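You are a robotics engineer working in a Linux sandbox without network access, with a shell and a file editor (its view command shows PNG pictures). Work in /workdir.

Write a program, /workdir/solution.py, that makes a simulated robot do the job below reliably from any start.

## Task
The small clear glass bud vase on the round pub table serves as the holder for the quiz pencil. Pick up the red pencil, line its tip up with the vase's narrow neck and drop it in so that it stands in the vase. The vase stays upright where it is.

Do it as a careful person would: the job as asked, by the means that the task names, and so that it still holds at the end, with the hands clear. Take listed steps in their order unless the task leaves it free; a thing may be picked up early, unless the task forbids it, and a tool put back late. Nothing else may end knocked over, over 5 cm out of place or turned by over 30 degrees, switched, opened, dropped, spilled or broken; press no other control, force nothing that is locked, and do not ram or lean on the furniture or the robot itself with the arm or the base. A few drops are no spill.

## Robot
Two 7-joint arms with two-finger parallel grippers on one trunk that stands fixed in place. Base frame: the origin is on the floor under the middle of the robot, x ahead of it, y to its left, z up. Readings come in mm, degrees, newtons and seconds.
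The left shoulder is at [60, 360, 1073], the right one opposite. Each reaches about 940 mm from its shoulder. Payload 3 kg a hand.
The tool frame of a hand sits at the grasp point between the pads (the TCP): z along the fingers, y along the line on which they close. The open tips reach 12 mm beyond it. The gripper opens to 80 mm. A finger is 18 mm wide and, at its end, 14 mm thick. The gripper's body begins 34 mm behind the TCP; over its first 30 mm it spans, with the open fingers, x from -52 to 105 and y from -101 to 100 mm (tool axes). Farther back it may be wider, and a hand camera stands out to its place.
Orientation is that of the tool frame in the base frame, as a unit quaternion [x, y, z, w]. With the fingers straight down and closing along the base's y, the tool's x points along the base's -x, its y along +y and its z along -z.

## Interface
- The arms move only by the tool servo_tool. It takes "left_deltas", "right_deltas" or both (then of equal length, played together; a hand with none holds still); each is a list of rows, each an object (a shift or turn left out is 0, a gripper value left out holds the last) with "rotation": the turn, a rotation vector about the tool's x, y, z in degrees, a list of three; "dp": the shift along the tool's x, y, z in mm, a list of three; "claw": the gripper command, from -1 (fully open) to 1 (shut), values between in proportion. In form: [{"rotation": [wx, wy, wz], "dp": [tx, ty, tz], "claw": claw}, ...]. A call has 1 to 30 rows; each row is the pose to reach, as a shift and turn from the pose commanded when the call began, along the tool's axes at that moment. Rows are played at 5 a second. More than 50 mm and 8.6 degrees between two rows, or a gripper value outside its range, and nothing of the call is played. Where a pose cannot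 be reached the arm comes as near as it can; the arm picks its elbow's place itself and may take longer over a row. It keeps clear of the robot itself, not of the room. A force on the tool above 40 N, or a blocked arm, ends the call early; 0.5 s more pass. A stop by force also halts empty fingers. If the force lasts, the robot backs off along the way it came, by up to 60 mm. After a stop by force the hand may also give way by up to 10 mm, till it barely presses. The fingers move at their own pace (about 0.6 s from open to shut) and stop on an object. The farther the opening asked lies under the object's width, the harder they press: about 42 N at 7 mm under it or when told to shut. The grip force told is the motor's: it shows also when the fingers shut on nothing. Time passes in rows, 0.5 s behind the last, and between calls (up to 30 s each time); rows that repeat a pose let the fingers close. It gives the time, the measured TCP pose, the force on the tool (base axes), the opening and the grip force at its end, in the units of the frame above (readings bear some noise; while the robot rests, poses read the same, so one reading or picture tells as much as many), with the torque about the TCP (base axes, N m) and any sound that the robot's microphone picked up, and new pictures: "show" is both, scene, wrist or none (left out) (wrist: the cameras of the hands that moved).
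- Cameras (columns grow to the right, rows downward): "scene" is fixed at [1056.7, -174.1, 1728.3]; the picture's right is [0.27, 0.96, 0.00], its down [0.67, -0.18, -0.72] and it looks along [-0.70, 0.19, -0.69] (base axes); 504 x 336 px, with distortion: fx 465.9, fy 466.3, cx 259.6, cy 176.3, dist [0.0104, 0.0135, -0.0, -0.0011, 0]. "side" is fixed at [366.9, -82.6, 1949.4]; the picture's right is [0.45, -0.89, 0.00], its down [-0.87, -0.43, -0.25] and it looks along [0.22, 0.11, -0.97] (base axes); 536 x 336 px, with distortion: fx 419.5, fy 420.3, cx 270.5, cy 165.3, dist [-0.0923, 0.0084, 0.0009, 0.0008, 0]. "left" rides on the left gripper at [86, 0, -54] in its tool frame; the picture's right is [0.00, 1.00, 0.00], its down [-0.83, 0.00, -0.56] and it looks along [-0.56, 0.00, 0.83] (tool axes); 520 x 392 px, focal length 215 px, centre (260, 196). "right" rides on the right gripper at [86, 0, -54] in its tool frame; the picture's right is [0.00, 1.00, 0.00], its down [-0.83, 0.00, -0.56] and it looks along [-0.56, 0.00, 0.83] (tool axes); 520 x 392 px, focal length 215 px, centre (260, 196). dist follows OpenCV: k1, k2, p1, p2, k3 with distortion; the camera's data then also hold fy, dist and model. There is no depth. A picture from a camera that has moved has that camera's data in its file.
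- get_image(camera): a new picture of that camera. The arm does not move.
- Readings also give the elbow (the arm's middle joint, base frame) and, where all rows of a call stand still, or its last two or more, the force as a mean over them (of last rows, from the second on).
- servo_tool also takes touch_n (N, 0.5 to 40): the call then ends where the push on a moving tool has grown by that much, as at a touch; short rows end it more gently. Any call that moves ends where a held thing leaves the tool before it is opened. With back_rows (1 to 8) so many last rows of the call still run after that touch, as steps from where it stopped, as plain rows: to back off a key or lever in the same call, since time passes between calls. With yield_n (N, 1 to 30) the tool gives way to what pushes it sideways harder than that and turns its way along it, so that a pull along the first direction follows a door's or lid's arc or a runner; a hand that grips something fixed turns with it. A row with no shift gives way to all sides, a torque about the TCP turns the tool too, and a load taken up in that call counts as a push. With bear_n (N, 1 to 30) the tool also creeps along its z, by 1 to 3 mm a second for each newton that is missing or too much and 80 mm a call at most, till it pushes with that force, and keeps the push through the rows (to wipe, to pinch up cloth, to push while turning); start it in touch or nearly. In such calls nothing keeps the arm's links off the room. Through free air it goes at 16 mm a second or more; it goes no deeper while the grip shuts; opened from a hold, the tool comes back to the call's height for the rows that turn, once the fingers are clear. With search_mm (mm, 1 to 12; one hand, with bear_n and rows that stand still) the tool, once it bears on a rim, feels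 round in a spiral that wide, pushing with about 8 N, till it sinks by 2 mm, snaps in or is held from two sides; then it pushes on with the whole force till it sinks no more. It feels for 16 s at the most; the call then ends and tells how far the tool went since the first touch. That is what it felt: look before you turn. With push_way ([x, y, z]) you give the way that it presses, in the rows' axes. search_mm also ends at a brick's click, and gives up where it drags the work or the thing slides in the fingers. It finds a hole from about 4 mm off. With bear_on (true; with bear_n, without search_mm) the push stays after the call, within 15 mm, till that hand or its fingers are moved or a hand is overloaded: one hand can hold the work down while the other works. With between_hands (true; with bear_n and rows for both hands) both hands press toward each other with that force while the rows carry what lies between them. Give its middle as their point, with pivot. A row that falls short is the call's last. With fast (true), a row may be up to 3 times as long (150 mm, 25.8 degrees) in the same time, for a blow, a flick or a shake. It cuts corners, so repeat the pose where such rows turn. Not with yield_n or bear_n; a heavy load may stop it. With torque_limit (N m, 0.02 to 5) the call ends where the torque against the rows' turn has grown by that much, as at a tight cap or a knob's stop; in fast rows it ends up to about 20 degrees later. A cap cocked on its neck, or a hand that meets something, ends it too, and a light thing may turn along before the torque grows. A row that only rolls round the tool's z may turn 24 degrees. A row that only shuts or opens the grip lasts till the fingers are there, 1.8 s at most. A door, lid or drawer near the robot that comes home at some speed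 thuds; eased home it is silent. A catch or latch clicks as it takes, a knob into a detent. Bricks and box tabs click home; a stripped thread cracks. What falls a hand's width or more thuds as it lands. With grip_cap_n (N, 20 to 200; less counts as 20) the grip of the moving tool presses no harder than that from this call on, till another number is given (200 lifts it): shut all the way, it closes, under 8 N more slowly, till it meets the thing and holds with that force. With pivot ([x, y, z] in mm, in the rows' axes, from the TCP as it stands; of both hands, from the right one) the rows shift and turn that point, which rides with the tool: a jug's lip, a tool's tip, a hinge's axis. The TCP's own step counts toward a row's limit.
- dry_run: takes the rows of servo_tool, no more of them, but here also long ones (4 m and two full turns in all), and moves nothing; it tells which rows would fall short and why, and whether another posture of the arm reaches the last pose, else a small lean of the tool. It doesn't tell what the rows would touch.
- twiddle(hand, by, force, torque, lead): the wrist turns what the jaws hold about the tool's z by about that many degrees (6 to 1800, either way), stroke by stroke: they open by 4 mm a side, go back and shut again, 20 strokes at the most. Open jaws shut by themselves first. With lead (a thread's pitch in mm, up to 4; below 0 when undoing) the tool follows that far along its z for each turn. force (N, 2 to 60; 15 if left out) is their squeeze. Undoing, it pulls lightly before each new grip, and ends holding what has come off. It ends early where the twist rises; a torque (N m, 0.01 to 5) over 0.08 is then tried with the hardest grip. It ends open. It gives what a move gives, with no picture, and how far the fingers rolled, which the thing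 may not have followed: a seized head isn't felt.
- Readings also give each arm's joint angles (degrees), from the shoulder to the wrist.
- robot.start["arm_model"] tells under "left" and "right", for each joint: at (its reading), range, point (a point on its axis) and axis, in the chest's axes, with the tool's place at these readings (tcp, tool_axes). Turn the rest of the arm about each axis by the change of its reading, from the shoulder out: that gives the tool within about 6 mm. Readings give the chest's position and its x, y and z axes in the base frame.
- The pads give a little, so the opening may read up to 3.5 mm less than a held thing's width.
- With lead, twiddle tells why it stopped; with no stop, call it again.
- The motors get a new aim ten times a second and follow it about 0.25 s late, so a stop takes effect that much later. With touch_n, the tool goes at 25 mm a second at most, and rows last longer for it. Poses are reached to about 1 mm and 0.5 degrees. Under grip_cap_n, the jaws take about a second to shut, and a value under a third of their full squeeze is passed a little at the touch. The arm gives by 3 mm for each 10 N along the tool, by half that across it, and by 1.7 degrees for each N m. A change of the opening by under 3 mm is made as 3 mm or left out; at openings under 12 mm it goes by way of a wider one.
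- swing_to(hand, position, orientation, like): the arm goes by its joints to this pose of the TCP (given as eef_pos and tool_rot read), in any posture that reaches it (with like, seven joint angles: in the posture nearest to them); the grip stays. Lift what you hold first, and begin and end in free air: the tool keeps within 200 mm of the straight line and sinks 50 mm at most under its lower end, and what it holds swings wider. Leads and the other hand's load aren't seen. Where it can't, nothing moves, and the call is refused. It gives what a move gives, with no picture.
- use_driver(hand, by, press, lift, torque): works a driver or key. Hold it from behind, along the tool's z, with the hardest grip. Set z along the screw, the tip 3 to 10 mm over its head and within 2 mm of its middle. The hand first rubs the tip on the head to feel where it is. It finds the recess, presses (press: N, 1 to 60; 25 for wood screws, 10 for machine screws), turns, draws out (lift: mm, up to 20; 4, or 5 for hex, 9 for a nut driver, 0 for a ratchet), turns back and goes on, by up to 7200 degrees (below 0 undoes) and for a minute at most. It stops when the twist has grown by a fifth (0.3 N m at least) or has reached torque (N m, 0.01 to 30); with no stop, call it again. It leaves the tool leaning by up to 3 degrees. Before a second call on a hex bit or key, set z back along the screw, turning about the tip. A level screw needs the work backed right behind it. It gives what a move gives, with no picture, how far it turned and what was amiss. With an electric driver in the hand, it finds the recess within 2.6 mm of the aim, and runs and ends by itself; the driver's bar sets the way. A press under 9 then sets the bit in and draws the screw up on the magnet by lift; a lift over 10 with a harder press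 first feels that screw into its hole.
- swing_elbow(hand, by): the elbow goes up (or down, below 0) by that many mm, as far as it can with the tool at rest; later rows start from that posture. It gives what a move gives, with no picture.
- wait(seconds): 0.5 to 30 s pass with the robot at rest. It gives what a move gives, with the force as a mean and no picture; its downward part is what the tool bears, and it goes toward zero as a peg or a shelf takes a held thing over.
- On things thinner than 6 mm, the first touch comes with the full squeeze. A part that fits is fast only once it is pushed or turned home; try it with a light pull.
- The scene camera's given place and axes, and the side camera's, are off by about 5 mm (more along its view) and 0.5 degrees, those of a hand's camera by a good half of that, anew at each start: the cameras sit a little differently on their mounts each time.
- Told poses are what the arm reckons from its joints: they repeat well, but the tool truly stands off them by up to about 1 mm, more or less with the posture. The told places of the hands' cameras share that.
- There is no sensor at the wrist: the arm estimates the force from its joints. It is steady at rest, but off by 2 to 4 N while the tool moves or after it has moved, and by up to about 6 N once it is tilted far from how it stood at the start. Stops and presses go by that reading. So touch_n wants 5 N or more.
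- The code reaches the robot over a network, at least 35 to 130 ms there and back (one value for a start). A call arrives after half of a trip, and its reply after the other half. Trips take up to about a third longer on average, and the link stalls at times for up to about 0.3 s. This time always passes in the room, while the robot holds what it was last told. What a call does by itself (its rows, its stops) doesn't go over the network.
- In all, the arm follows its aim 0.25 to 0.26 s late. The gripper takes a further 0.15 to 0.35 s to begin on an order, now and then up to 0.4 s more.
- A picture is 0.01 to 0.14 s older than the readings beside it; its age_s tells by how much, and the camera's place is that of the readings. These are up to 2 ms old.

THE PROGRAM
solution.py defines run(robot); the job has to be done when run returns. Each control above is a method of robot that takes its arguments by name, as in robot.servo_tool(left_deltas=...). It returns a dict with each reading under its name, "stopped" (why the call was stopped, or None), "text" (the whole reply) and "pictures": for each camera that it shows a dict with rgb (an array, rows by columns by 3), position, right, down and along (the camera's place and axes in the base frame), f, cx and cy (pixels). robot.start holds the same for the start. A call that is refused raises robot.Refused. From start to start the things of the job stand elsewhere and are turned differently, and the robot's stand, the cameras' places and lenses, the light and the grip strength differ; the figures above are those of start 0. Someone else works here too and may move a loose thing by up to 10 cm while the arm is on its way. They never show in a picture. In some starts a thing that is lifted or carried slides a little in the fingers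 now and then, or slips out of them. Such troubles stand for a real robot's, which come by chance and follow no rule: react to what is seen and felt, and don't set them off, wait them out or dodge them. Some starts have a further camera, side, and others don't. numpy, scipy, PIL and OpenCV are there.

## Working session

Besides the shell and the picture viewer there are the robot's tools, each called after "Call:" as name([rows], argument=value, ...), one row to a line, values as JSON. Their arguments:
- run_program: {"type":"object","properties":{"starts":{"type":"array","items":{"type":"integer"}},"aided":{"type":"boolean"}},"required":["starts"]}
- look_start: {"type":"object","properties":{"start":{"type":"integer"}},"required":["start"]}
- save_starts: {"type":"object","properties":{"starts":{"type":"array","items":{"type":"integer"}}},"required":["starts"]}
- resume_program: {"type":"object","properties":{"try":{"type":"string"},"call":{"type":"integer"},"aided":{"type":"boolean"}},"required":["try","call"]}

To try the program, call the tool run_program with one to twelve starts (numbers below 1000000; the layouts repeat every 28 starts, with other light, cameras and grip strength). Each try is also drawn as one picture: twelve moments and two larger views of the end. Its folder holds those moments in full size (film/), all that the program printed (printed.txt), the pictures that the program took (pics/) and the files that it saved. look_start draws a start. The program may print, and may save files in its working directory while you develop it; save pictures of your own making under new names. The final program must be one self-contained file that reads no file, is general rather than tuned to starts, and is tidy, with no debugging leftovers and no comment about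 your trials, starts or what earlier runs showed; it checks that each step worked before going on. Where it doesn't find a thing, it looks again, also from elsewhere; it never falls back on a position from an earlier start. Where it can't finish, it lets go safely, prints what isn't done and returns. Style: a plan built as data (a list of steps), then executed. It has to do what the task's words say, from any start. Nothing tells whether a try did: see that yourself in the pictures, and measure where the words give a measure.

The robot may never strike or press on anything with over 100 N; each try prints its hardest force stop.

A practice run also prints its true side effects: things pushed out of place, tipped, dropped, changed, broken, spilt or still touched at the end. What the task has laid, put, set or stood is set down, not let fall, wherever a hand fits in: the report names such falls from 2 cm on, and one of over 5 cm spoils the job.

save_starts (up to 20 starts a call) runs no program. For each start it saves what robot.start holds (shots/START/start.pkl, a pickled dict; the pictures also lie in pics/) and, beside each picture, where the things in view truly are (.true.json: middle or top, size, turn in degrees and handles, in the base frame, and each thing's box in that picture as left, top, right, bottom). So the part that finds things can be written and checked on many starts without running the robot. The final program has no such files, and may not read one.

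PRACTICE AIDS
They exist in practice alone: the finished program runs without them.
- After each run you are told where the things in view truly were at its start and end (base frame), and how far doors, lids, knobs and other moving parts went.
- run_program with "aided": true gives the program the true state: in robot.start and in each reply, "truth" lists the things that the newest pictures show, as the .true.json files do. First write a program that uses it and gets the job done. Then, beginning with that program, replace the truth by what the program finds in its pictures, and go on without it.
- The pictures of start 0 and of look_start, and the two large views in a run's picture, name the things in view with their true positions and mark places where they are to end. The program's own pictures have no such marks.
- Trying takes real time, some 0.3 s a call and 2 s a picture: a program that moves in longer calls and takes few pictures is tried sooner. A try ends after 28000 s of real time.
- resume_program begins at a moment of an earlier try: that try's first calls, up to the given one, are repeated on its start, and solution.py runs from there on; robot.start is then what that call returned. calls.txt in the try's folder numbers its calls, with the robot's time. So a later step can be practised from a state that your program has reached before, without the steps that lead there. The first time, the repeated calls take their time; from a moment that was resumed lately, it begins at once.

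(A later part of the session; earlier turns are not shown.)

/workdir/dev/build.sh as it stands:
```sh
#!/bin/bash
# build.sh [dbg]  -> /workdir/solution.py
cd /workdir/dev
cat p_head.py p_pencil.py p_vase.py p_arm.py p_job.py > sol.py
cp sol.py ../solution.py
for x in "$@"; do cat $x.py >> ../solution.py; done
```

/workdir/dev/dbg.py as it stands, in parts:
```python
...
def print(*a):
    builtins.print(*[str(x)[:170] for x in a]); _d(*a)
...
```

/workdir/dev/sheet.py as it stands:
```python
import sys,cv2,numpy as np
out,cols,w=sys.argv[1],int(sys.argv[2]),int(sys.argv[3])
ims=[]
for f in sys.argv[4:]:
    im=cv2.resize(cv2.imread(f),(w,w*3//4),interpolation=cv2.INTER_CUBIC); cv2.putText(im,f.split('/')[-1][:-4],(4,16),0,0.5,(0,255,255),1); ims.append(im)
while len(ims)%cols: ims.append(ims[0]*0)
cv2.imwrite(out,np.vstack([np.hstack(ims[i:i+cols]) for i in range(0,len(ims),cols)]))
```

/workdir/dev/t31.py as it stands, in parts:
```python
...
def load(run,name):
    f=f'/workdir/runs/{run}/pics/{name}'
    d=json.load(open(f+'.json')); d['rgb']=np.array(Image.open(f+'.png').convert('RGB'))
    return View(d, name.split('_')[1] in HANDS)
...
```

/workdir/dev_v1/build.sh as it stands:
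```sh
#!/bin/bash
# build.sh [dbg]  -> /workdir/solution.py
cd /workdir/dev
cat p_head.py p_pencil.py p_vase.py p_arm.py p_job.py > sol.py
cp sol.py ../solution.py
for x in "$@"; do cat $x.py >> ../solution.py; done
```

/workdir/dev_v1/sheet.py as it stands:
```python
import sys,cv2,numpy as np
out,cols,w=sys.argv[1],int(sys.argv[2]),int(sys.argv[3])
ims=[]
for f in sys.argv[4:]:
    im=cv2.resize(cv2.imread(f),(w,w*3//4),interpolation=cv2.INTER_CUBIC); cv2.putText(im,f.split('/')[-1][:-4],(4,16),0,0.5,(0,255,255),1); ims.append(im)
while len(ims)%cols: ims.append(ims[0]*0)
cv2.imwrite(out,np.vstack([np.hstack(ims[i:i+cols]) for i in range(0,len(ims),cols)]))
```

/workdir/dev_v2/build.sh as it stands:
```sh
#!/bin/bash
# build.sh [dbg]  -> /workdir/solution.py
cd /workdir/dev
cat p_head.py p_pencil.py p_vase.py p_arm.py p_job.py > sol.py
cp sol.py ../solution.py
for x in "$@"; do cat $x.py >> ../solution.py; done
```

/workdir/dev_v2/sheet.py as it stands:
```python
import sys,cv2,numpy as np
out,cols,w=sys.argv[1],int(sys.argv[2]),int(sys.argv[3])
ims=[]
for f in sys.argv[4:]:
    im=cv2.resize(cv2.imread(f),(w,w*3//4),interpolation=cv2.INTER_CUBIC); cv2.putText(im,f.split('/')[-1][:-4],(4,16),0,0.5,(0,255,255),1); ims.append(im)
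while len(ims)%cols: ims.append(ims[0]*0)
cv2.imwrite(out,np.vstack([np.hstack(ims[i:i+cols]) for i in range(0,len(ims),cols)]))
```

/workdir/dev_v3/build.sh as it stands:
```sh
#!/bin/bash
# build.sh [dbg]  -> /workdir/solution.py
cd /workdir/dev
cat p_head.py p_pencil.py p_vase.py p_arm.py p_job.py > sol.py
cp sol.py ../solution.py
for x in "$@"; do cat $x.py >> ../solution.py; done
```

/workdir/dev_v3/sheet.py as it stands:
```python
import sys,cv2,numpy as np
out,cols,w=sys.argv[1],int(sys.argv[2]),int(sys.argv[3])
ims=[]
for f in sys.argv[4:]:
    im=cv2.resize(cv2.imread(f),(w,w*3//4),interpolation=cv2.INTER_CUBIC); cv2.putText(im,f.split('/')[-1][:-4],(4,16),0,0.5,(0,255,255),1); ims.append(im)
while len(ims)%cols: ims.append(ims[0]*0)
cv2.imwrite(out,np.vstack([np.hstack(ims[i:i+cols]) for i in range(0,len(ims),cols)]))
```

Call:
run_program(starts=[410,2078,2112,2009,2037,2115,2073,2060], aided=true)

```text
start 410: the program ran to its end; ended at 217 s after 105 calls; force stops 0; side effects: none; picture: runs/034_start410/film.png
truly, at the start (base frame, mm): pencil middle [738.0, -33.0, 1070.0], turned 129.0 degrees; bud vase top [673.0, -110.0, 1078.0], turned -69.0 degrees; bud vase middle [673.0, -110.0, 1141.0], turned -69.0 degrees; marker middle [827.0, -233.0, 1075.0], turned -135.0 degrees
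truly, at the end (base frame, mm): pencil middle [674.0, -111.0, 1165.0], turned -119.0 degrees; bud vase top [673.0, -110.0, 1078.0], turned -69.0 degrees
mode 0
Done: the pencil stands in the vase.

start 2078: the program ran to its end; ended at 318 s after 166 calls; force stops 0; side effects: none; picture: runs/034_start2078/film.png
truly, at the start (base frame, mm): pencil middle [823.0, 43.0, 1070.0], turned 121.0 degrees; bud vase top [858.0, -112.0, 1078.0], turned -64.0 degrees; marker middle [827.0, -304.0, 1075.0], turned -135.0 degrees; bud vase middle [858.0, -112.0, 1141.0], turned -64.0 degrees
truly, at the end (base frame, mm): pencil middle [858.0, -111.0, 1164.0], turned 180.0 degrees; bud vase top [858.0, -112.0, 1078.0], turned -64.0 degrees
mode 0
Could not lay the pencil where its eraser end can be taken: the pencil is not seen where it lay
Done: the pencil stands in the vase.

start 2112: the program ran to its end; ended at 290 s after 151 calls; force stops 0; side effects: none; picture: runs/034_start2112/film.png
truly, at the start (base frame, mm): pencil middle [390.0, 136.0, 1070.0], turned -67.0 degrees; bud vase top [636.0, -135.0, 1078.0], turned -111.0 degrees; marker middle [580.0, -198.0, 1075.0], turned -135.0 degrees; bud vase middle [636.0, -135.0, 1141.0], turned -111.0 degrees
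truly, at the end (base frame, mm): pencil middle [635.0, -135.0, 1164.0], turned 174.0 degrees; bud vase top [636.0, -135.0, 1078.0], turned -111.0 degrees; marker middle [584.0, -194.0, 1074.0], turned -135.0 degrees; bud vase middle [636.0, -135.0, 1141.0], turned -111.0 degrees
mode 3
Could not pick up the pencil: the left hand did not reach its goal (stopped in row 6 (left hand): the held thing left the tool; the commanded pose is now the measured one
Could not pick up the pencil: the pencil is not seen where it lay
Done: the pencil stands in the vase.

start 2009: the program ran to its end; ended at 189 s after 97 calls; force stops 0; side effects: none; picture: runs/034_start2009/film.png
truly, at the start (base frame, mm): pencil middle [648.0, -140.0, 1070.0], turned 16.0 degrees; bud vase top [790.0, -57.0, 1078.0], turned -60.0 degrees; bud vase middle [790.0, -57.0, 1141.0], turned -60.0 degrees; marker middle [792.0, -340.0, 1075.0], turned -135.0 degrees
truly, at the end (base frame, mm): pencil middle [791.0, -59.0, 1165.0], turned -127.0 degrees; bud vase top [790.0, -57.0, 1078.0], turned -60.0 degrees
mode 0
Done: the pencil stands in the vase.

start 2037: the program ran to its end; ended at 145 s after 82 calls; force stops 0; side effects: none; picture: runs/034_start2037/film.png
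truly, at the start (base frame, mm): pencil middle [648.0, -140.0, 1070.0], turned 16.0 degrees; bud vase top [790.0, -57.0, 1078.0], turned -60.0 degrees; marker middle [792.0, -339.0, 1075.0], turned -135.0 degrees; bud vase middle [790.0, -57.0, 1141.0], turned -60.0 degrees
truly, at the end (base frame, mm): pencil middle [791.0, -57.0, 1165.0], turned -121.0 degrees; bud vase top [790.0, -57.0, 1078.0], turned -60.0 degrees
mode 0
   VASE MOVED 68 let_go [791.0, -58.0, 1142.0] -> [790.0, -57.0, 1141.0] 0
Done: the pencil stands in the vase.

start 2115: the program ran to its end; ended at 313 s after 161 calls; force stops 0; side effects: none; picture: runs/034_start2115/film.png
truly, at the start (base frame, mm): pencil middle [645.0, -41.0, 1070.0], turned 29.0 degrees; marker middle [792.0, -269.0, 1075.0], turned -135.0 degrees; bud vase middle [824.0, -85.0, 1141.0], turned 111.0 degrees
truly, at the end (base frame, mm): pencil middle [824.0, -85.0, 1164.0], turned 35.0 degrees
mode 3
Could not pick up the pencil: the pencil is not seen where it lay
Done: the pencil stands in the vase.

start 2073: the program ran to its end; ended at 209 s after 116 calls; force stops 0; side effects: none; picture: runs/034_start2073/film.png
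truly, at the start (base frame, mm): pencil middle [584.0, -49.0, 1070.0], turned 162.0 degrees; bud vase top [782.0, 76.0, 1078.0], turned -97.0 degrees; bud vase middle [782.0, 76.0, 1141.0], turned -97.0 degrees
truly, at the end (base frame, mm): pencil middle [781.0, 76.0, 1165.0], turned 12.0 degrees; bud vase top [782.0, 76.0, 1078.0], turned -97.0 degrees
mode 3
Done: the pencil stands in the vase.

start 2060: the program ran to its end; ended at 190 s after 96 calls; force stops 0; side effects: none; picture: runs/034_start2060/film.png
truly, at the start (base frame, mm): pencil middle [615.0, 167.0, 1070.0], turned 98.0 degrees; bud vase top [861.0, 105.0, 1078.0], turned 20.0 degrees
truly, at the end (base frame, mm): pencil middle [860.0, 106.0, 1164.0], turned -70.0 degrees; bud vase top [861.0, 105.0, 1078.0], turned 20.0 degrees
mode 3
Done: the pencil stands in the vase.
```

```bash
cd /workdir; for d in runs/034_*; do echo $d; grep -E "best|find_vase|gauge|stop .*(grown|limit)" $d/detail.txt | grep -v "as much as" | cut -c1-150 | head -14; done; python3 dev/t13.py 034 | cut -c1-260; grep -B6 -A8 "Could" runs/034_start2112/detail.txt | cut -c1-220 | head -60
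```

```text
runs/034_start2009
[  0 t=0 cpu 0] gauge_table None loose table 1038.2 lip False pencil False None
      best [ 751.  -63. 1179.] 3 0.06
      best [ 787.  -57. 1211.] 5 0.12
      best [ 787.  -57. 1211.] 5 0.12
      best [ 790.  -57. 1211.] 7 0.27
      best [ 784.  -60. 1219.] 9 0.61
      best [ 790.  -57. 1211.] 11 0.78
[ 31 t=71 cpu 39] find_vase None loose table 1067.8 lip [ 789.5  -54.6 1216.8] pencil False None
runs/034_start2037
[  0 t=0 cpu 0] gauge_table None loose table 1038.2 lip False pencil False None
      best [ 793.  -57. 1187.] 3 0.2
      best [ 790.  -57. 1219.] 5 0.33
[  8 t=22 cpu 17] find_vase None loose table 1067.4 lip [ 795.   -54.6 1216.4] pencil False None
runs/034_start2060
[  0 t=0 cpu 0] gauge_table None loose table 1059.6 lip False pencil False None
      best [ 559.  333. 1209.] 3 0.36
      best [ 556.  339. 1209.] 5 0.34
      best [ 562.  321. 1217.] 5 0.33
      best [ 562.  321. 1217.] 7 0.16
      best [ 868.  108. 1209.] 9 0.23
      best [ 868.  108. 1209.] 11 0.49
[ 32 t=74 cpu 40] find_vase None loose table 1066.0 lip [ 864.2  104.2 1215. ] pencil False None
runs/034_start2073
[  0 t=0 cpu 0] gauge_table None loose table 1068.9 lip False pencil False None
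      best [ 559.  321. 1218.] 3 0.37
      best [ 568.  327. 1250.] 5 0.35
      best [ 553.  333. 1234.] 5 0.32
      best [ 553.  336. 1218.] 7 0.08
      best [ 784.   72. 1218.] 9 0.34
      best [ 781.   72. 1218.] 11 0.63
[ 29 t=70 cpu 43] find_vase None loose table 1066.6 lip [ 781.1   78.5 1215.6] pencil False None
runs/034_start2078
[ 18 t=24 cpu 3] gauge_table None loose table 1038.2 lip False pencil False None
      best [ 853. -108. 1219.] 7 0.38
      best [ 853. -108. 1219.] 9 0.53
[ 25 t=63 cpu 37] find_vase None loose table 1062.9 lip [ 859.8 -112.4 1211.9] pencil False None
[ 41 t=100 cpu 0] gauge_table left loose table 1062.9 lip [ 859.8 -112.4 1211.9] pencil [ 820.8   42.5 1066.7] Grip(at=-62, camera_side=-1, lean=0, sk
[ 49 t=110 cpu 1] find_vase left loose table 1065.0 lip [ 858.2 -112.7 1214. ] pencil [ 820.8   42.5 1066.7] Grip(at=-62, camera_side=-1, lean=0, skew
runs/034_start2112
[ 10 t=15 cpu 1] gauge_table None loose table 1058.4 lip False pencil False None
      best [ 568.  333. 1207.] 5 0.1
      best [ 562.  339. 1207.] 7 0.03
      best [ 553.  327. 1223.] 7 0.01
      best [ 634. -141. 1215.] 9 0.09
      best [ 640. -138. 1215.] 11 0.45
      best [ 640. -138. 1215.] 13 0.68
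[ 38 t=91 cpu 51] find_vase None loose table 1066.7 lip [ 639.2 -139.3 1215.7] pencil False None
[ 61 t=137 cpu 0] gauge_table left loose table 1066.4 lip [ 639.2 -139.3 1215.7] pencil [ 386.3  137.2 1070.2] Grip(at=-62, camera_side=-1, lean=0, sk
[ 68 t=145 cpu 1] find_vase left loose table 1066.4 lip [ 639.5 -140.  1215.2] pencil [ 386.3  137.2 1070.2] Grip(at=-62, camera_side=-1, lean=0, skew
[ 83 t=173 cpu 0] gauge_table left loose table 1066.4 lip [ 639.5 -140.  1215.2] pencil [ 422.5  125.3 1070.2] Grip(at=-62, camera_side=-1, lean=0, sk
[ 89 t=181 cpu 1] find_vase left loose table 1066.4 lip [ 636.3 -138.3 1215.1] pencil [ 422.5  125.3 1070.2] Grip(at=-62, camera_side=-1, lean=0, skew
runs/034_start2115
[  0 t=0 cpu 0] gauge_table None loose table 1077.5 lip False pencil False None
      best [ 565.  336. 1194.] 3 0.42
      best [ 565.  336. 1194.] 5 0.44
      best [ 553.  327. 1210.] 5 0.4
      best [ 553.  327. 1258.] 7 0.39
      best [ 553.  327. 1258.] 9 0.09
      best [ 820.  -87. 1218.] 11 0.01
      best [ 820.  -87. 1218.] 11 0.01
      best [ 820.  -87. 1218.] 13 0.27
      best [ 820.  -87. 1218.] 15 0.47
      best [ 820.  -87. 1218.] 17 0.78
      best [ 820.  -87. 1218.] 17 0.63
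      best [ 820.  -87. 1218.] 19 0.96
[ 66 t=146 cpu 70] find_vase None loose table 1065.8 lip [ 826.2  -90.9 1214.8] pencil False None
runs/034_start410
[ 10 t=16 cpu 1] gauge_table None loose table 1038.2 lip False pencil False None
      best [ 670. -114. 1219.] 5 0.44
      best [ 670. -114. 1219.] 7 0.61
[ 16 t=45 cpu 28] find_vase None loose table 1066.8 lip [ 671.8 -113.  1215.8] pencil False None
034_start410 n 3 lip 0.14 true[ 0. -2.] err[ 0.5 1.5 -1. ] held[59.8 -3.1 9.9] [-0.3 0.1]
034_start2009 n 3 lip 0.11 true[-1. -1.] err[0.8 0.6 0.7] held[-70.8 0.2 8.7] [ 0.2 -0.3]
034_start2037 n 4 lip 0.11 true[ 1. -1.] err[-1.1 0.9 1.4] held[-59.6 2. 9.3] [0.1 0.4] catch[1351.8, 1335.1]
034_start2060 n 3 lip 0.05 true[-1. -1.] err[ 1.2 0.3 -0.3] held[61.7 4. 9.1] [ 0. -0.2]
034_start2073 n 5 lip 0.04 true[0. 1.] err[-0.1 -1.3 1.5] held[-66.9 2.7 7.3] [0.1 0.3]
034_start2078 n 5 lip 0.10 |the pencil is not seen where MOVED89 true[ 2. -2.] err[-2.2 1.6 1.5] held[-61.9 5.7 6.6] [-0. -0.5]
034_start2112 n 5 lip 0.04 STOP:the held thing left the [1175.4, 1316.8] |the left hand did not reach |the pencil is not seen where MOVED73 true[ 0. -2.] err[-0.1 1.7 -1. ] held[-61.1 1.9 12.5] [0.2 0.7]
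034_start2115 n 3 lip 0.02 |the pencil is not seen where MOVED54 true[0. 0.] err[-0.3 0.1 -0.3] held[-67.2 2.8 7.6] [-0.1 0.2]
      inhand 50 pick_up 123.2 [-62.5  -0.1   8.9] 6.5 44.4 1078.8 0 [1066.0, 1074.0]
      inhand 51 pick_up 124.2 [-62.6  -0.4   8.2] 6.5 45.3 1089.1 0 [1077.0, 1085.0]
      inhand 52 pick_up 125.2 [-62.7  -0.2  20.4] 7.0 43.6 1109.3 8 [1073.0, 1105.0]
      inhand 53 pick_up 126.7 [-28.9  -5.8 105.5] 0.0 35.1 1175.4 18 [1065.0, 1075.0]
   stop 53 stopped in row 6 (left hand): the held thing left the tool; the commanded pose is now the measured one [414.3, 157.2, 1175.4] [612.2, -155.1, 1316.8] [0.3, -1.5, 0.3] [1.5, 1.1, 1.0]
[ 53 t=127 cpu 1] pick_up left held table 1066.4 lip [ 639.2 -139.3 1215.7] pencil [ 386.3  137.2 1070.2] Grip(at=-62, camera_side=-1, lean=0, skew=0)
Could not pick up the pencil: the left hand did not reach its goal (stopped in row 6 (left hand): the held thing left the tool; the commanded pose is now the measured one)
[ 56 t=133 cpu 0] get_clear left loose table 1066.4 lip [ 639.2 -139.3 1215.7] pencil [ 386.3  137.2 1070.2] Grip(at=-62, camera_side=-1, lean=0, skew=0)
[ 61 t=137 cpu 0] look_afresh left loose table 1066.4 lip [ 639.2 -139.3 1215.7] pencil [ 386.3  137.2 1070.2] Grip(at=-62, camera_side=-1, lean=0, skew=0)
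[ 61 t=137 cpu 0] gauge_table left loose table 1066.4 lip [ 639.2 -139.3 1215.7] pencil [ 386.3  137.2 1070.2] Grip(at=-62, camera_side=-1, lean=0, skew=0)
      lip match 0.17
      lip match 0.14
[ 68 t=145 cpu 1] find_vase left loose table 1066.4 lip [ 639.5 -140.  1215.2] pencil [ 386.3  137.2 1070.2] Grip(at=-62, camera_side=-1, lean=0, skew=0)
[ 68 t=145 cpu 0] find_lying_pencil left loose table 1066.4 lip [ 639.5 -140.  1215.2] pencil [ 422.5  125.3 1070.2] Grip(at=-62, camera_side=-1, lean=0, skew=0)
[ 68 t=145 cpu 1] bring_into_reach left loose table 1066.4 lip [ 639.5 -140.  1215.2] pencil [ 422.5  125.3 1070.2] Grip(at=-62, camera_side=-1, lean=0, skew=0)
      lip match 0.15
   PENCIL 75 164.3 [420.0, 128.0, 1070.0] -> [491.0, 143.0, 1070.0] -52.0 54
[ 76 t=164 cpu 1] pick_up left loose table 1066.4 lip [ 639.5 -140.  1215.2] pencil [ 422.5  125.3 1070.2] Grip(at=-62, camera_side=-1, lean=0, skew=0)
Could not pick up the pencil: the pencil is not seen where it lay
[ 78 t=168 cpu 0] get_clear left loose table 1066.4 lip [ 639.5 -140.  1215.2] pencil [ 422.5  125.3 1070.2] Grip(at=-62, camera_side=-1, lean=0, skew=0)
[ 83 t=173 cpu 0] look_afresh left loose table 1066.4 lip [ 639.5 -140.  1215.2] pencil [ 422.5  125.3 1070.2] Grip(at=-62, camera_side=-1, lean=0, skew=0)
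[ 83 t=173 cpu 0] gauge_table left loose table 1066.4 lip [ 639.5 -140.  1215.2] pencil [ 422.5  125.3 1070.2] Grip(at=-62, camera_side=-1, lean=0, skew=0)
      lip match 0.14
      lip match 0.18
[ 89 t=181 cpu 1] find_vase left loose table 1066.4 lip [ 636.3 -138.3 1215.1] pencil [ 422.5  125.3 1070.2] Grip(at=-62, camera_side=-1, lean=0, skew=0)
[ 89 t=181 cpu 0] find_lying_pencil left loose table 1066.4 lip [ 636.3 -138.3 1215.1] pencil [ 493.   138.2 1070.2] Grip(at=-62, camera_side=-1, lean=0, skew=0)
[ 89 t=181 cpu 1] bring_into_reach left loose table 1066.4 lip [ 636.3 -138.3 1215.1] pencil [ 493.   138.2 1070.2] Grip(at=-62, camera_side=-1, lean=0, skew=0)
```

```bash
cd /workdir; sh dev/build.sh; cp solution.py candidate4.py; python3 -m pyflakes solution.py 2>&1 | head; awk 'length>120' solution.py; grep -c "" solution.py; grep -n "_JOB\|pickle" solution.py
```

```text
python3.13: No module named pyflakes
1365
```

Call:
run_program(starts=[416,417,418,419,420,421,422,423,424,425,426,427])

```text
start 416: the program ran to its end; ended at 179 s after 96 calls; force stops 0; side effects: none; picture: runs/035_start416/film.png
truly, at the start (base frame, mm): pencil middle [621.0, 116.0, 1070.0], turned -104.0 degrees; bud vase top [689.0, -16.0, 1078.0], turned -142.0 degrees; bud vase middle [689.0, -16.0, 1141.0], turned -142.0 degrees; marker middle [792.0, -269.0, 1075.0], turned -135.0 degrees
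truly, at the end (base frame, mm): pencil middle [689.0, -16.0, 1164.0], turned 160.0 degrees; bud vase top [689.0, -16.0, 1078.0], turned -142.0 degrees
Could not pick up the pencil: the pencil is not seen where it lay
Done: the pencil stands in the vase.

start 417: the program ran to its end; ended at 330 s after 193 calls; force stops 0; side effects: none; picture: runs/035_start417/film.png
truly, at the start (base frame, mm): pencil middle [612.0, 178.0, 1070.0], turned 109.0 degrees; bud vase top [816.0, -88.0, 1078.0], turned -78.0 degrees; marker middle [721.0, -269.0, 1075.0], turned -135.0 degrees
truly, at the end (base frame, mm): pencil middle [817.0, -87.0, 1165.0], turned -138.0 degrees
Could not pick up the pencil: the pencil is not seen where it lay
Could not pick up the pencil: the pencil is not in the fingers
Could not pick up the pencil: the left hand did not reach its goal (stopped in row 4 (left hand): the held thing left the tool; the commanded pose is now the measured one)
Could not carry the pencil upright over the vase: there is no clear way for the left arm
Done: the pencil stands in the vase.

start 418: the program ran to its end; ended at 180 s after 95 calls; force stops 0; side effects: none; picture: runs/035_start418/film.png
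truly, at the start (base frame, mm): pencil middle [556.0, 87.0, 1070.0], turned 38.0 degrees; bud vase top [651.0, -211.0, 1078.0], turned -126.0 degrees; bud vase middle [651.0, -211.0, 1141.0], turned -126.0 degrees; marker middle [757.0, -304.0, 1075.0], turned -135.0 degrees
truly, at the end (base frame, mm): pencil middle [650.0, -211.0, 1164.0], turned 39.0 degrees; bud vase top [651.0, -211.0, 1078.0], turned -126.0 degrees; bud vase middle [651.0, -211.0, 1141.0], turned -126.0 degrees
Could not pick up the pencil: the pencil is not seen where it lay
Done: the pencil stands in the vase.

start 419: the program ran to its end; ended at 190 s after 102 calls; force stops 0; side effects: none; picture: runs/035_start419/film.png
truly, at the start (base frame, mm): pencil middle [816.0, 21.0, 1070.0], turned 28.0 degrees; bud vase top [674.0, -141.0, 1078.0], turned 110.0 degrees; bud vase middle [674.0, -141.0, 1141.0], turned 110.0 degrees; marker middle [757.0, -304.0, 1075.0], turned -135.0 degrees
truly, at the end (base frame, mm): pencil middle [673.0, -142.0, 1165.0], turned 76.0 degrees; bud vase top [674.0, -141.0, 1078.0], turned 110.0 degrees; bud vase middle [674.0, -141.0, 1141.0], turned 110.0 degrees
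Could not pick up the pencil: the pencil is not seen where it lay
Done: the pencil stands in the vase.

start 420: the program ran to its end; ended at 183 s after 102 calls; force stops 0; side effects: none; picture: runs/035_start420/film.png
truly, at the start (base frame, mm): pencil middle [628.0, 139.0, 1070.0], turned 170.0 degrees; bud vase top [634.0, -143.0, 1078.0], turned 96.0 degrees; bud vase middle [634.0, -143.0, 1141.0], turned 96.0 degrees; marker middle [721.0, -269.0, 1075.0], turned -135.0 degrees
truly, at the end (base frame, mm): pencil middle [633.0, -143.0, 1165.0], turned 131.0 degrees; bud vase top [634.0, -143.0, 1078.0], turned 96.0 degrees; bud vase middle [634.0, -143.0, 1141.0], turned 96.0 degrees
Could not pick up the pencil: the pencil is not seen where it lay
Done: the pencil stands in the vase.

start 421: the program ran to its end; ended at 205 s after 110 calls; force stops 0; side effects: none; picture: runs/035_start421/film.png
truly, at the start (base frame, mm): pencil middle [584.0, -49.0, 1070.0], turned 162.0 degrees; bud vase top [782.0, 76.0, 1078.0], turned -97.0 degrees; bud vase middle [782.0, 76.0, 1141.0], turned -97.0 degrees; marker middle [792.0, -198.0, 1075.0], turned -135.0 degrees
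truly, at the end (base frame, mm): pencil middle [783.0, 77.0, 1165.0], turned -124.0 degrees; bud vase top [782.0, 76.0, 1078.0], turned -96.0 degrees
Could not pick up the pencil: the pencil is not in the fingers
Done: the pencil stands in the vase.

start 422: the program ran to its end; ended at 143 s after 72 calls; force stops 0; side effects: none; picture: runs/035_start422/film.png
truly, at the start (base frame, mm): pencil middle [696.0, -64.0, 1070.0], turned -59.0 degrees; bud vase top [547.0, -6.0, 1078.0], turned 63.0 degrees; bud vase middle [547.0, -6.0, 1141.0], turned 63.0 degrees
truly, at the end (base frame, mm): pencil middle [547.0, -7.0, 1165.0], turned 152.0 degrees; bud vase top [547.0, -6.0, 1078.0], turned 63.0 degrees
Done: the pencil stands in the vase.

start 423: the program ran to its end; ended at 143 s after 72 calls; force stops 0; side effects: none; picture: runs/035_start423/film.png
truly, at the start (base frame, mm): pencil middle [539.0, 47.0, 1070.0], turned 87.0 degrees; bud vase top [718.0, -52.0, 1078.0], turned -32.0 degrees; bud vase middle [718.0, -52.0, 1141.0], turned -32.0 degrees
truly, at the end (base frame, mm): pencil middle [717.0, -53.0, 1164.0], turned -41.0 degrees; bud vase top [718.0, -52.0, 1078.0], turned -32.0 degrees
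Done: the pencil stands in the vase.

start 424: the program ran to its end; ended at 149 s after 74 calls; force stops 0; side effects: none; picture: runs/035_start424/film.png
truly, at the start (base frame, mm): pencil middle [644.0, -47.0, 1070.0], turned -101.0 degrees; bud vase top [816.0, -6.0, 1078.0], turned 71.0 degrees; bud vase middle [816.0, -6.0, 1141.0], turned 71.0 degrees
truly, at the end (base frame, mm): pencil middle [816.0, -5.0, 1164.0], turned 166.0 degrees; bud vase top [816.0, -6.0, 1078.0], turned 71.0 degrees
Done: the pencil stands in the vase.

start 425: the program ran to its end; ended at 238 s after 117 calls; force stops 0; side effects: none; picture: runs/035_start425/film.png
truly, at the start (base frame, mm): pencil middle [662.0, 185.0, 1070.0], turned 123.0 degrees; bud vase top [635.0, 83.0, 1078.0], turned 69.0 degrees; bud vase middle [635.0, 83.0, 1141.0], turned 69.0 degrees; marker middle [757.0, -304.0, 1075.0], turned -135.0 degrees
truly, at the end (base frame, mm): pencil middle [636.0, 83.0, 1164.0], turned -54.0 degrees; bud vase top [635.0, 83.0, 1078.0], turned 69.0 degrees
Could not lay the pencil where its eraser end can be taken: the pencil is not seen where it lay
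Done: the pencil stands in the vase.

start 426: the program ran to its end; ended at 288 s after 162 calls; force stops 0; side effects: none; picture: runs/035_start426/film.png
truly, at the start (base frame, mm): pencil middle [823.0, 42.0, 1070.0], turned 121.0 degrees; bud vase top [858.0, -112.0, 1078.0], turned -64.0 degrees; marker middle [827.0, -304.0, 1075.0], turned -135.0 degrees; bud vase middle [858.0, -112.0, 1141.0], turned -64.0 degrees
truly, at the end (base frame, mm): pencil middle [858.0, -111.0, 1164.0], turned -84.0 degrees; bud vase top [858.0, -112.0, 1078.0], turned -64.0 degrees
Could not lay the pencil where its eraser end can be taken: the left hand did not reach its goal (stopped in row 4 (left hand): the held thing left the tool; the commanded pose is now the measured one)
Could not lay the pencil where its eraser end can be taken: the hand met something on its way down
Done: the pencil stands in the vase.

start 427: the program ran to its end; ended at 154 s after 81 calls; force stops 0; side effects: none; picture: runs/035_start427/film.png
truly, at the start (base frame, mm): pencil middle [527.0, 43.0, 1070.0], turned -18.0 degrees; bud vase top [798.0, 21.0, 1078.0], turned -158.0 degrees; marker middle [757.0, -304.0, 1075.0], turned -135.0 degrees; bud vase middle [798.0, 21.0, 1141.0], turned -158.0 degrees
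truly, at the end (base frame, mm): pencil middle [797.0, 21.0, 1164.0], turned 92.0 degrees; bud vase top [798.0, 21.0, 1078.0], turned -158.0 degrees
Done: the pencil stands in the vase.
```

```bash
cd /workdir; awk '{printf "%s:%s:%s ", $1,$2,substr($4,1,5)}' runs/035_start426/calls.txt | cut -c1-2200; echo; ls runs/035_start426/pics | grep png | tr '\n' ' '; ls runs/035_start426/film
```

```text
1:18.0:swing 2:20.8:swing 3:21.9:wait 4:22.0:get_i 5:24.1:swing 6:25.8:swing 7:27.0:wait 8:27.1:get_i 9:36.6:servo 10:38.5:swing 11:40.5:swing 12:42.4:swing 13:44.8:swing 14:47.5:swing 15:48.6:wait 16:48.7:get_i 17:55.6:servo 18:55.7:get_i 19:57.1:servo 20:59.3:servo 21:59.4:get_i 22:61.0:servo 23:62.0:servo 24:62.9:servo 25:64.2:servo 26:65.8:servo 27:67.2:servo 28:69.8:servo 29:72.4:swing 30:74.8:swing 31:74.8:get_i 32:74.9:get_i 33:75.0:get_i 34:75.1:get_i 35:77.4:swing 36:79.1:swing 37:80.3:wait 38:80.3:get_i 39:82.2:swing 40:83.4:wait 41:83.5:get_i 42:88.7:servo 43:91.3:swing 44:93.1:swing 45:94.8:swing 46:96.4:swing 47:99.4:swing 48:101.0:swing 49:102.2:wait 50:102.3:get_i 51:109.3:servo 52:109.3:get_i 53:110.8:servo 54:112.8:servo 55:112.9:get_i 56:114.7:servo 57:115.7:servo 58:116.7:servo 59:119.5:servo 60:121.9:swing 61:123.6:swing 62:125.2:swing 63:126.8:swing 64:129.4:swing 65:131.6:swing 66:132.8:wait 67:132.9:get_i 68:134.6:servo 69:136.2:servo 70:137.1:servo 71:139.3:swing 72:141.3:swing 73:143.4:swing 74:145.6:swing 75:145.7:get_i 76:145.8:get_i 77:145.9:get_i 78:146.0:get_i 79:149.0:swing 80:150.7:swing 81:151.9:wait 82:152.0:get_i 83:153.9:swing 84:155.1:wait 85:155.2:get_i 86:158.2:servo 87:159.9:swing 88:161.6:swing 89:163.9:swing 90:168.7:servo 91:169.9:wait 92:170.0:get_i 93:176.5:servo 94:176.6:get_i 95:178.1:servo 96:180.0:servo 97:180.1:get_i 98:181.7:servo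 99:182.7:servo 100:183.6:servo 101:186.2:servo 102:188.8:swing 103:190.9:swing 104:194.6:swing 105:196.9:swing 106:198.7:servo 107:203.5:servo 108:204.7:wait 109:204.8:get_i 110:206.8:swing 111:208.0:wait 112:208.1:get_i 113:208.3:get_i 114:211.0:swing 115:213.0:swing 116:214.2:swing 117:215.4:servo 118:217.7:swing 119:220.0:swing 120:221.2:wait 121:221.3:get_i 122:223.2:swing 123:224.3:wait 124:224.4:get_i 125:224.7:get_i 126:227.0:servo 127:228.2:wait 128:228.2:get_i 129:230.0:swing 130:231.2:wait 131:231.3:get_i 132:231.6:get_i 133:232.7:servo 134:234.9:servo 135:236.8:servo 136:238.0:wait 137:238.1:get_i 138:239.9:swing 139:241.1:wait 140:241.2:get_i 141:242.3:servo 142:248.7:servo 143:249.6:servo 144:256.2:servo 145:260.0:servo 146:261.6:servo 147:266.8:servo 148:268.8:swing 149:2

000_left.png 000_right.png 000_scene.png 000_side.png 005_right.png 010_right.png 021_right.png 024_left.png 027_left.png 040_scene.png 041_side.png 042_left.png 043_right.png 048_right.png 051_right.png 063_right.png 066_left.png 069_left.png 084_right.png 094_scene.png 095_side.png 096_left.png 097_right.png 101_right.png 105_right.png 114_left.png 117_right.png 120_right.png 135_left.png 139_left.png 140_scene.png 149_left.png 152_left.png 153_scene.png 156_left.png 159_left.png 160_scene.png 165_left.png 168_left.png 185_right.png 189_right.png 00_0s.png
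01_37s.png
02_56s.png
03_75s.png
04_95s.png
05_116s.png
06_137s.png
07_154s.png
08_186s.png
09_220s.png
10_249s.png
11_288s.png
```

View /workdir/runs/035_start426/film.png

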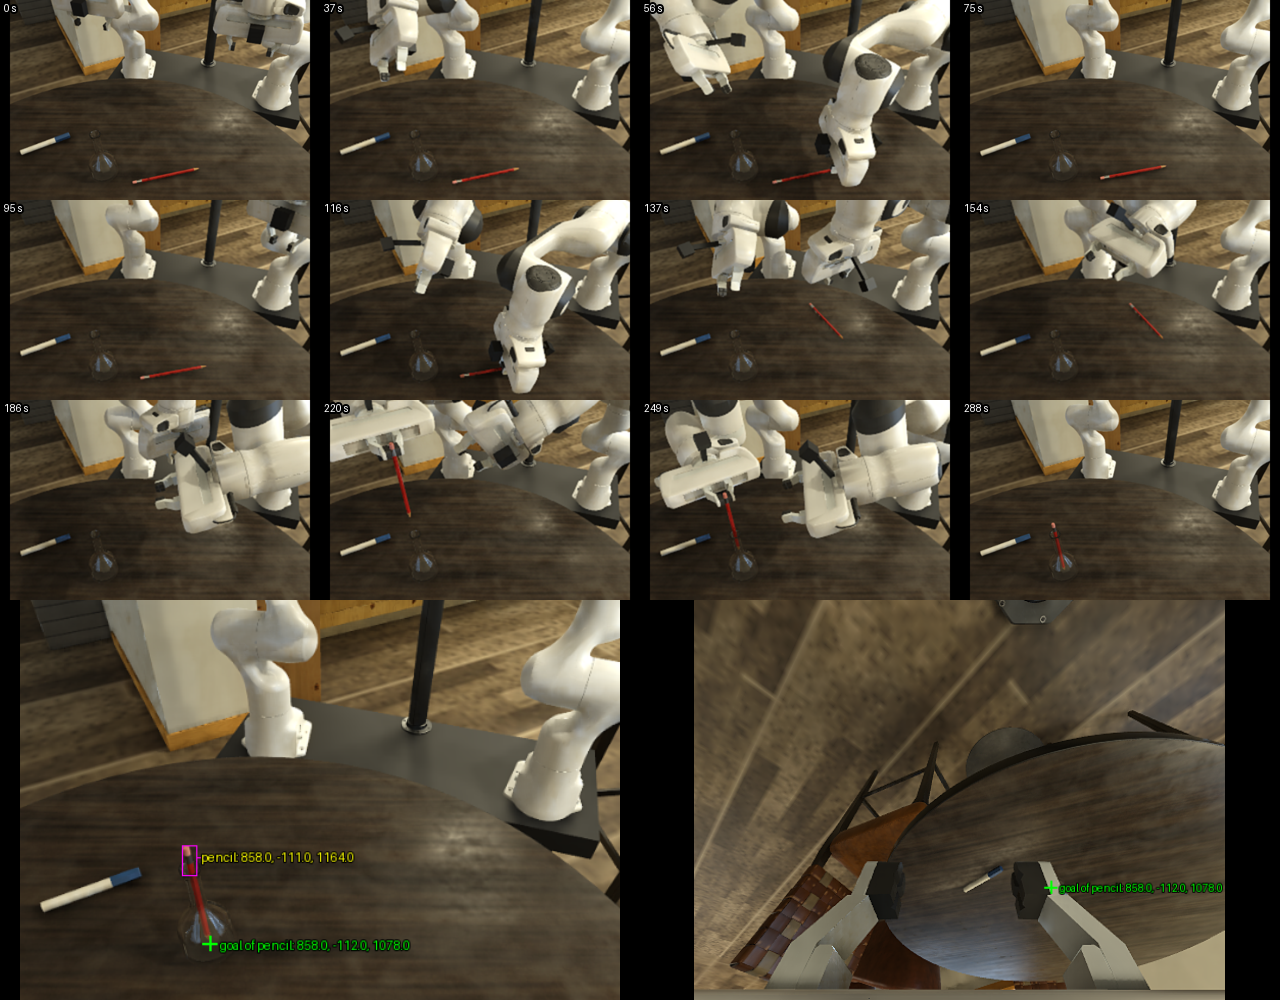

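```bash
cd /workdir; awk '{printf "%s:%s:%s ", $1,$2,substr($4,1,5)}' runs/035_start417/calls.txt | cut -c1200-3000; echo; ls runs/035_start417/pics | grep png | tr '\n' ' '
```

```text
155.6:servo 86:158.2:servo 87:160.2:swing 88:162.6:swing 89:164.1:swing 90:164.2:get_i 91:164.2:get_i 92:164.3:get_i 93:164.3:get_i 94:167.2:swing 95:169.0:swing 96:170.1:wait 97:170.2:get_i 98:172.1:swing 99:173.2:wait 100:173.3:get_i 101:175.8:servo 102:177.7:swing 103:180.2:swing 104:182.2:swing 105:184.7:swing 106:187.5:swing 107:189.5:swing 108:190.6:wait 109:190.7:get_i 110:197.2:servo 111:197.2:get_i 112:198.6:servo 113:200.6:servo 114:200.6:get_i 115:202.2:servo 116:203.1:servo 117:204.1:servo 118:206.8:servo 119:209.4:swing 120:211.4:swing 121:213.4:swing 122:213.5:get_i 123:213.5:get_i 124:213.6:get_i 125:216.1:swing 126:218.0:swing 127:220.0:swing 128:221.2:wait 129:221.2:get_i 130:222.8:swing 131:224.3:swing 132:225.5:wait 133:225.5:get_i 134:228.1:swing 135:230.0:swing 136:231.9:swing 137:234.0:swing 138:238.7:servo 139:243.3:servo 140:244.5:servo 141:246.6:swing 142:247.8:wait 143:247.8:get_i 144:249.9:swing 145:251.9:swing 146:253.9:swing 147:255.9:swing 148:257.1:wait 149:257.1:get_i 150:257.4:get_i 151:259.4:servo 152:260.1:swing 153:261.3:wait 154:261.3:get_i 155:263.4:swing 156:265.5:swing 157:267.5:swing 158:269.5:swing 159:270.7:wait 160:270.7:get_i 161:270.9:get_i 162:272.0:servo 163:273.7:servo 164:275.7:servo 165:276.4:swing 166:277.6:wait 167:277.6:get_i 168:279.6:swing 169:281.7:swing 170:283.7:swing 171:285.7:swing 172:286.9:wait 173:286.9:get_i 174:288.0:servo 175:294.4:servo 176:295.3:servo 177:301.9:servo 178:305.6:servo 179:307.4:servo 180:312.5:servo 181:315.1:swing 182:317.0:swing 183:319.5:swing 184:321.6:swing 185:322.7:wait 186:322.8:get_i 187:324.7:swing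 188:325.8:wait 189:325.9:get_i 190:327.8:swing 191:329.7:swing 

000_left.png 000_right.png 000_scene.png 000_side.png 007_right.png 010_right.png 019_right.png 022_left.png 028_scene.png 029_side.png 030_left.png 031_right.png 037_right.png 041_right.png 051_right.png 054_left.png 057_left.png 069_scene.png 070_side.png 071_left.png 072_right.png 078_right.png 081_right.png 091_right.png 094_left.png 097_left.png 110_scene.png 111_side.png 112_left.png 113_right.png 117_right.png 121_right.png 131_right.png 134_left.png 137_left.png 146_scene.png 147_side.png 148_right.png 153_right.png 158_right.png 171_right.png 178_right.png 179_scene.png 183_right.png 189_right.png 190_scene.png 196_right.png 203_right.png 218_right.png 221_right.png 
```

View /workdir/runs/035_start417/film.png

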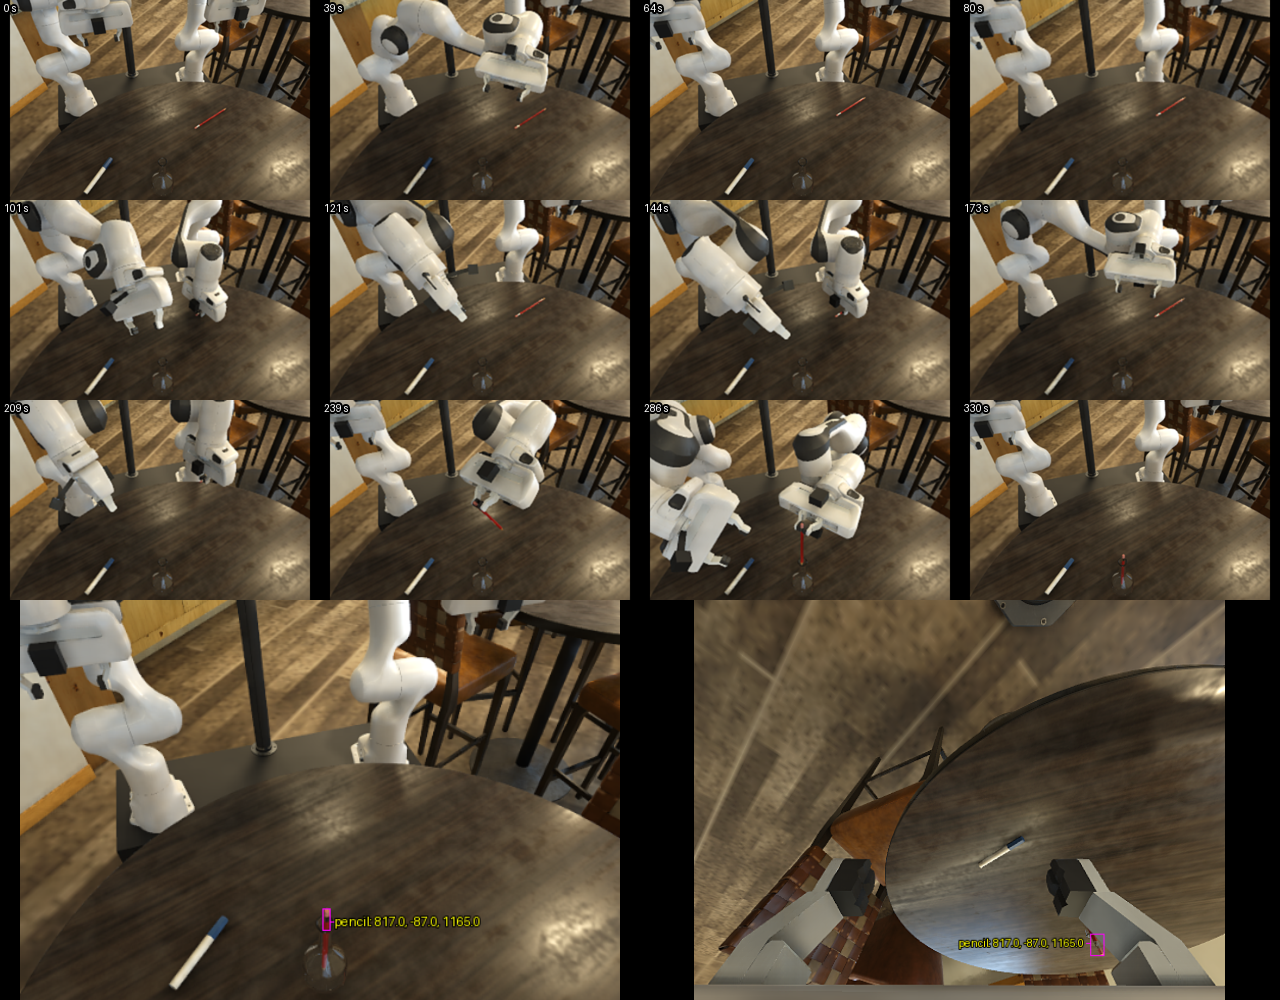

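```bash
cd /workdir; awk '{printf "%s:%s:%s ", $1,$2,substr($4,1,5)}' runs/035_start417/calls.txt | cut -c520-1000; echo; awk '{printf "%s:%s:%s ", $1,$2,substr($4,1,5)}' runs/035_start421/calls.txt | cut -c100-600; echo; ls runs/035_start421/pics | grep png | head -16 | tr '\n' ' '; cd runs; python3 ../dev/sheet.py /tmp/s3.png 3 520 035_start417/pics/054_left.png 035_start417/pics/057_left.png 035_start417/pics/069_scene.png $(ls 035_start421/pics/*.png | sed -n '8,10p')
```

```text
9:87.2:swing 40:88.4:wait 41:88.4:get_i 42:95.6:servo 43:95.7:get_i 44:97.1:servo 45:99.1:servo 46:99.1:get_i 47:100.7:servo 48:101.6:servo 49:102.8:servo 50:105.3:servo 51:107.1:servo 52:109.7:swing 53:112.3:swing 54:114.1:swing 55:114.1:get_i 56:114.2:get_i 57:114.2:get_i 58:114.3:get_i 59:115.8:swing 60:118.8:swing 61:120.6:swing 62:121.7:wait 63:121.8:get_i 64:123.8:swing 65:124.9:wait 66:125.0:get_i 67:127.5:servo 68:129.2:swing 69:131.0:swing 70:133.1:swing 71:135.2:swin

_i 9:38.4:servo 10:41.0:swing 11:42.8:swing 12:44.8:swing 13:46.6:swing 14:48.4:swing 15:52.0:swing 16:53.2:wait 17:53.3:get_i 18:59.8:servo 19:59.9:get_i 20:61.3:servo 21:63.4:servo 22:63.4:get_i 23:65.0:servo 24:66.0:servo 25:67.3:servo 26:69.9:servo 27:71.7:servo 28:74.8:swing 29:76.6:swing 30:78.5:swing 31:80.3:swing 32:80.4:get_i 33:80.5:get_i 34:80.6:get_i 35:80.7:get_i 36:83.4:swing 37:84.9:swing 38:86.1:wait 39:86.2:get_i 40:87.8:swing 41:89.0:wait 42:89.0:get_i 43:91.5:servo 44:94.0:swin

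000_left.png 000_right.png 000_scene.png 000_side.png 007_left.png 010_left.png 022_left.png 025_right.png 028_right.png 041_scene.png 042_side.png 043_left.png 044_right.png 049_left.png 052_left.png 064_left.png 
```

View /tmp/s3.png

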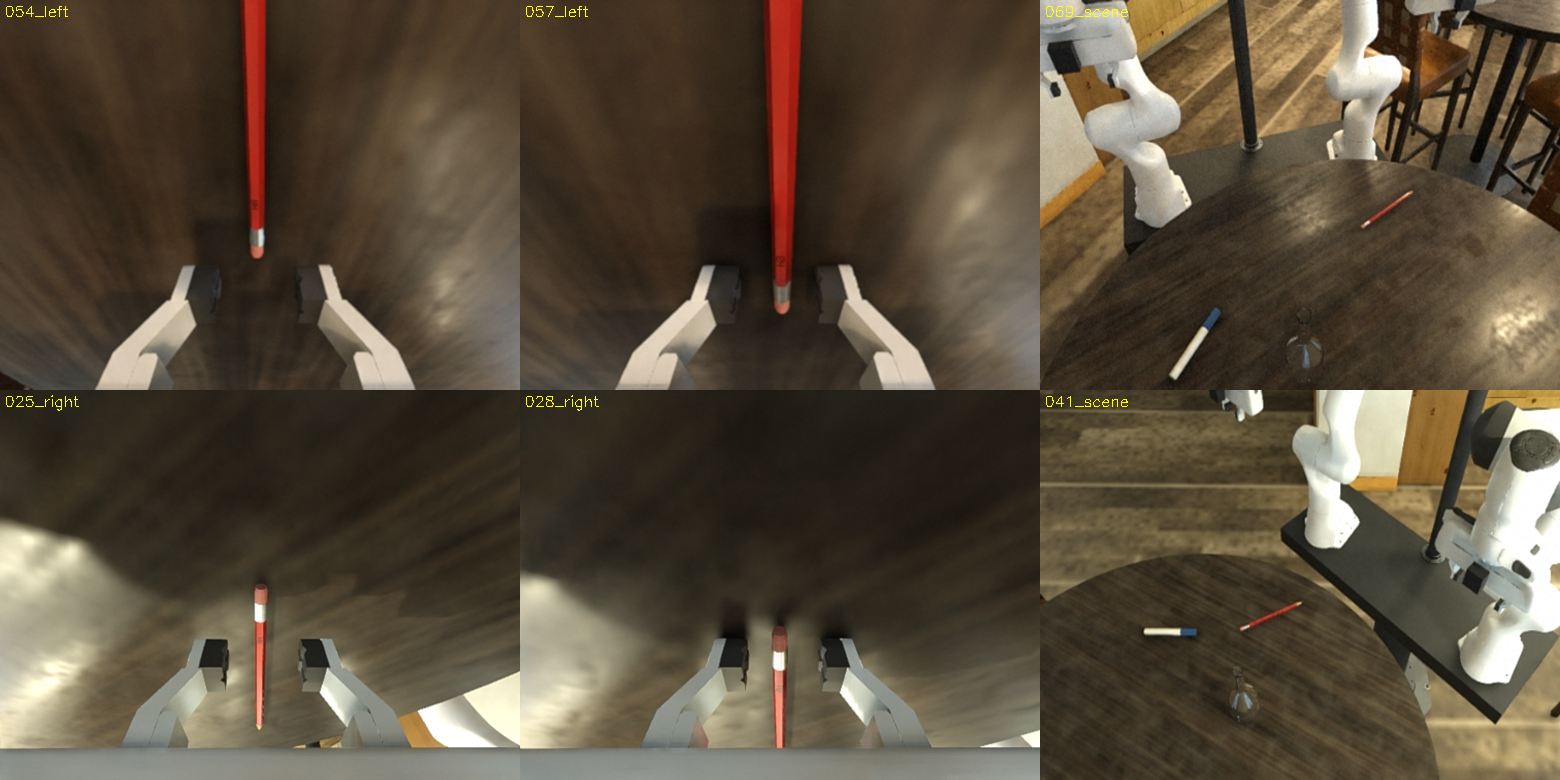

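```bash
cd /workdir/dev; python3 - <<'EOF'
import pickle,os,numpy as np
Z=[];
for i in sorted(map(int,os.listdir('/workdir/shots'))):
    s=pickle.load(open(f'/workdir/shots/{i}/start.pkl','rb')); Z.append([s['left_eef_pos'][2],s['right_eef_pos'][2],s['chest position'][2]])
Z=np.array(Z); print(np.percentile(Z[:,:2].min(1),[0,10,50,90,100]),Z[:,2].min(),Z[:,2].max())
EOF
grep -n "keep_above\|free_height" p_*.py
```

```text
[1291.1 1295.3 1313.3 1358.2 1388.6] 1072.7 1073.2
p_arm.py:112:        self.free_height = min(self.pose(hand).position[2] for hand in HANDS) - 40
p_arm.py:177:        return np.stack([lowest(balls[:, FOREARM_ON]) - self.free_height, gap(balls, self.balls(OTHER[hand])) - 35], 1)
p_arm.py:247:        good = (gap(balls, others) > 45) & (lowest(balls[:, FOREARM_ON]) > self.free_height + 5)
p_job.py:42:            target = np.array([ahead, SIDE[hand] * aside, rig.free_height - 170])
p_job.py:97:    def keep_above(self, height):
p_job.py:99:        self.rig.free_height = self.table + height + 12
p_job.py:136:                    and lowest(balls[-1:, FOREARM_ON])[0] > rig.free_height):
p_job.py:285:                self.keep_above(LIP_HEIGHT)
p_job.py:357:            self.keep_above(LIP_HEIGHT + TABLE_DOUBT)
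p_job.py:366:        self.keep_above(LIP_HEIGHT)
p_job.py:440:        self.keep_above(STANDING_HEIGHT)
p_job.py:455:            self.keep_above(STANDING_HEIGHT)
```

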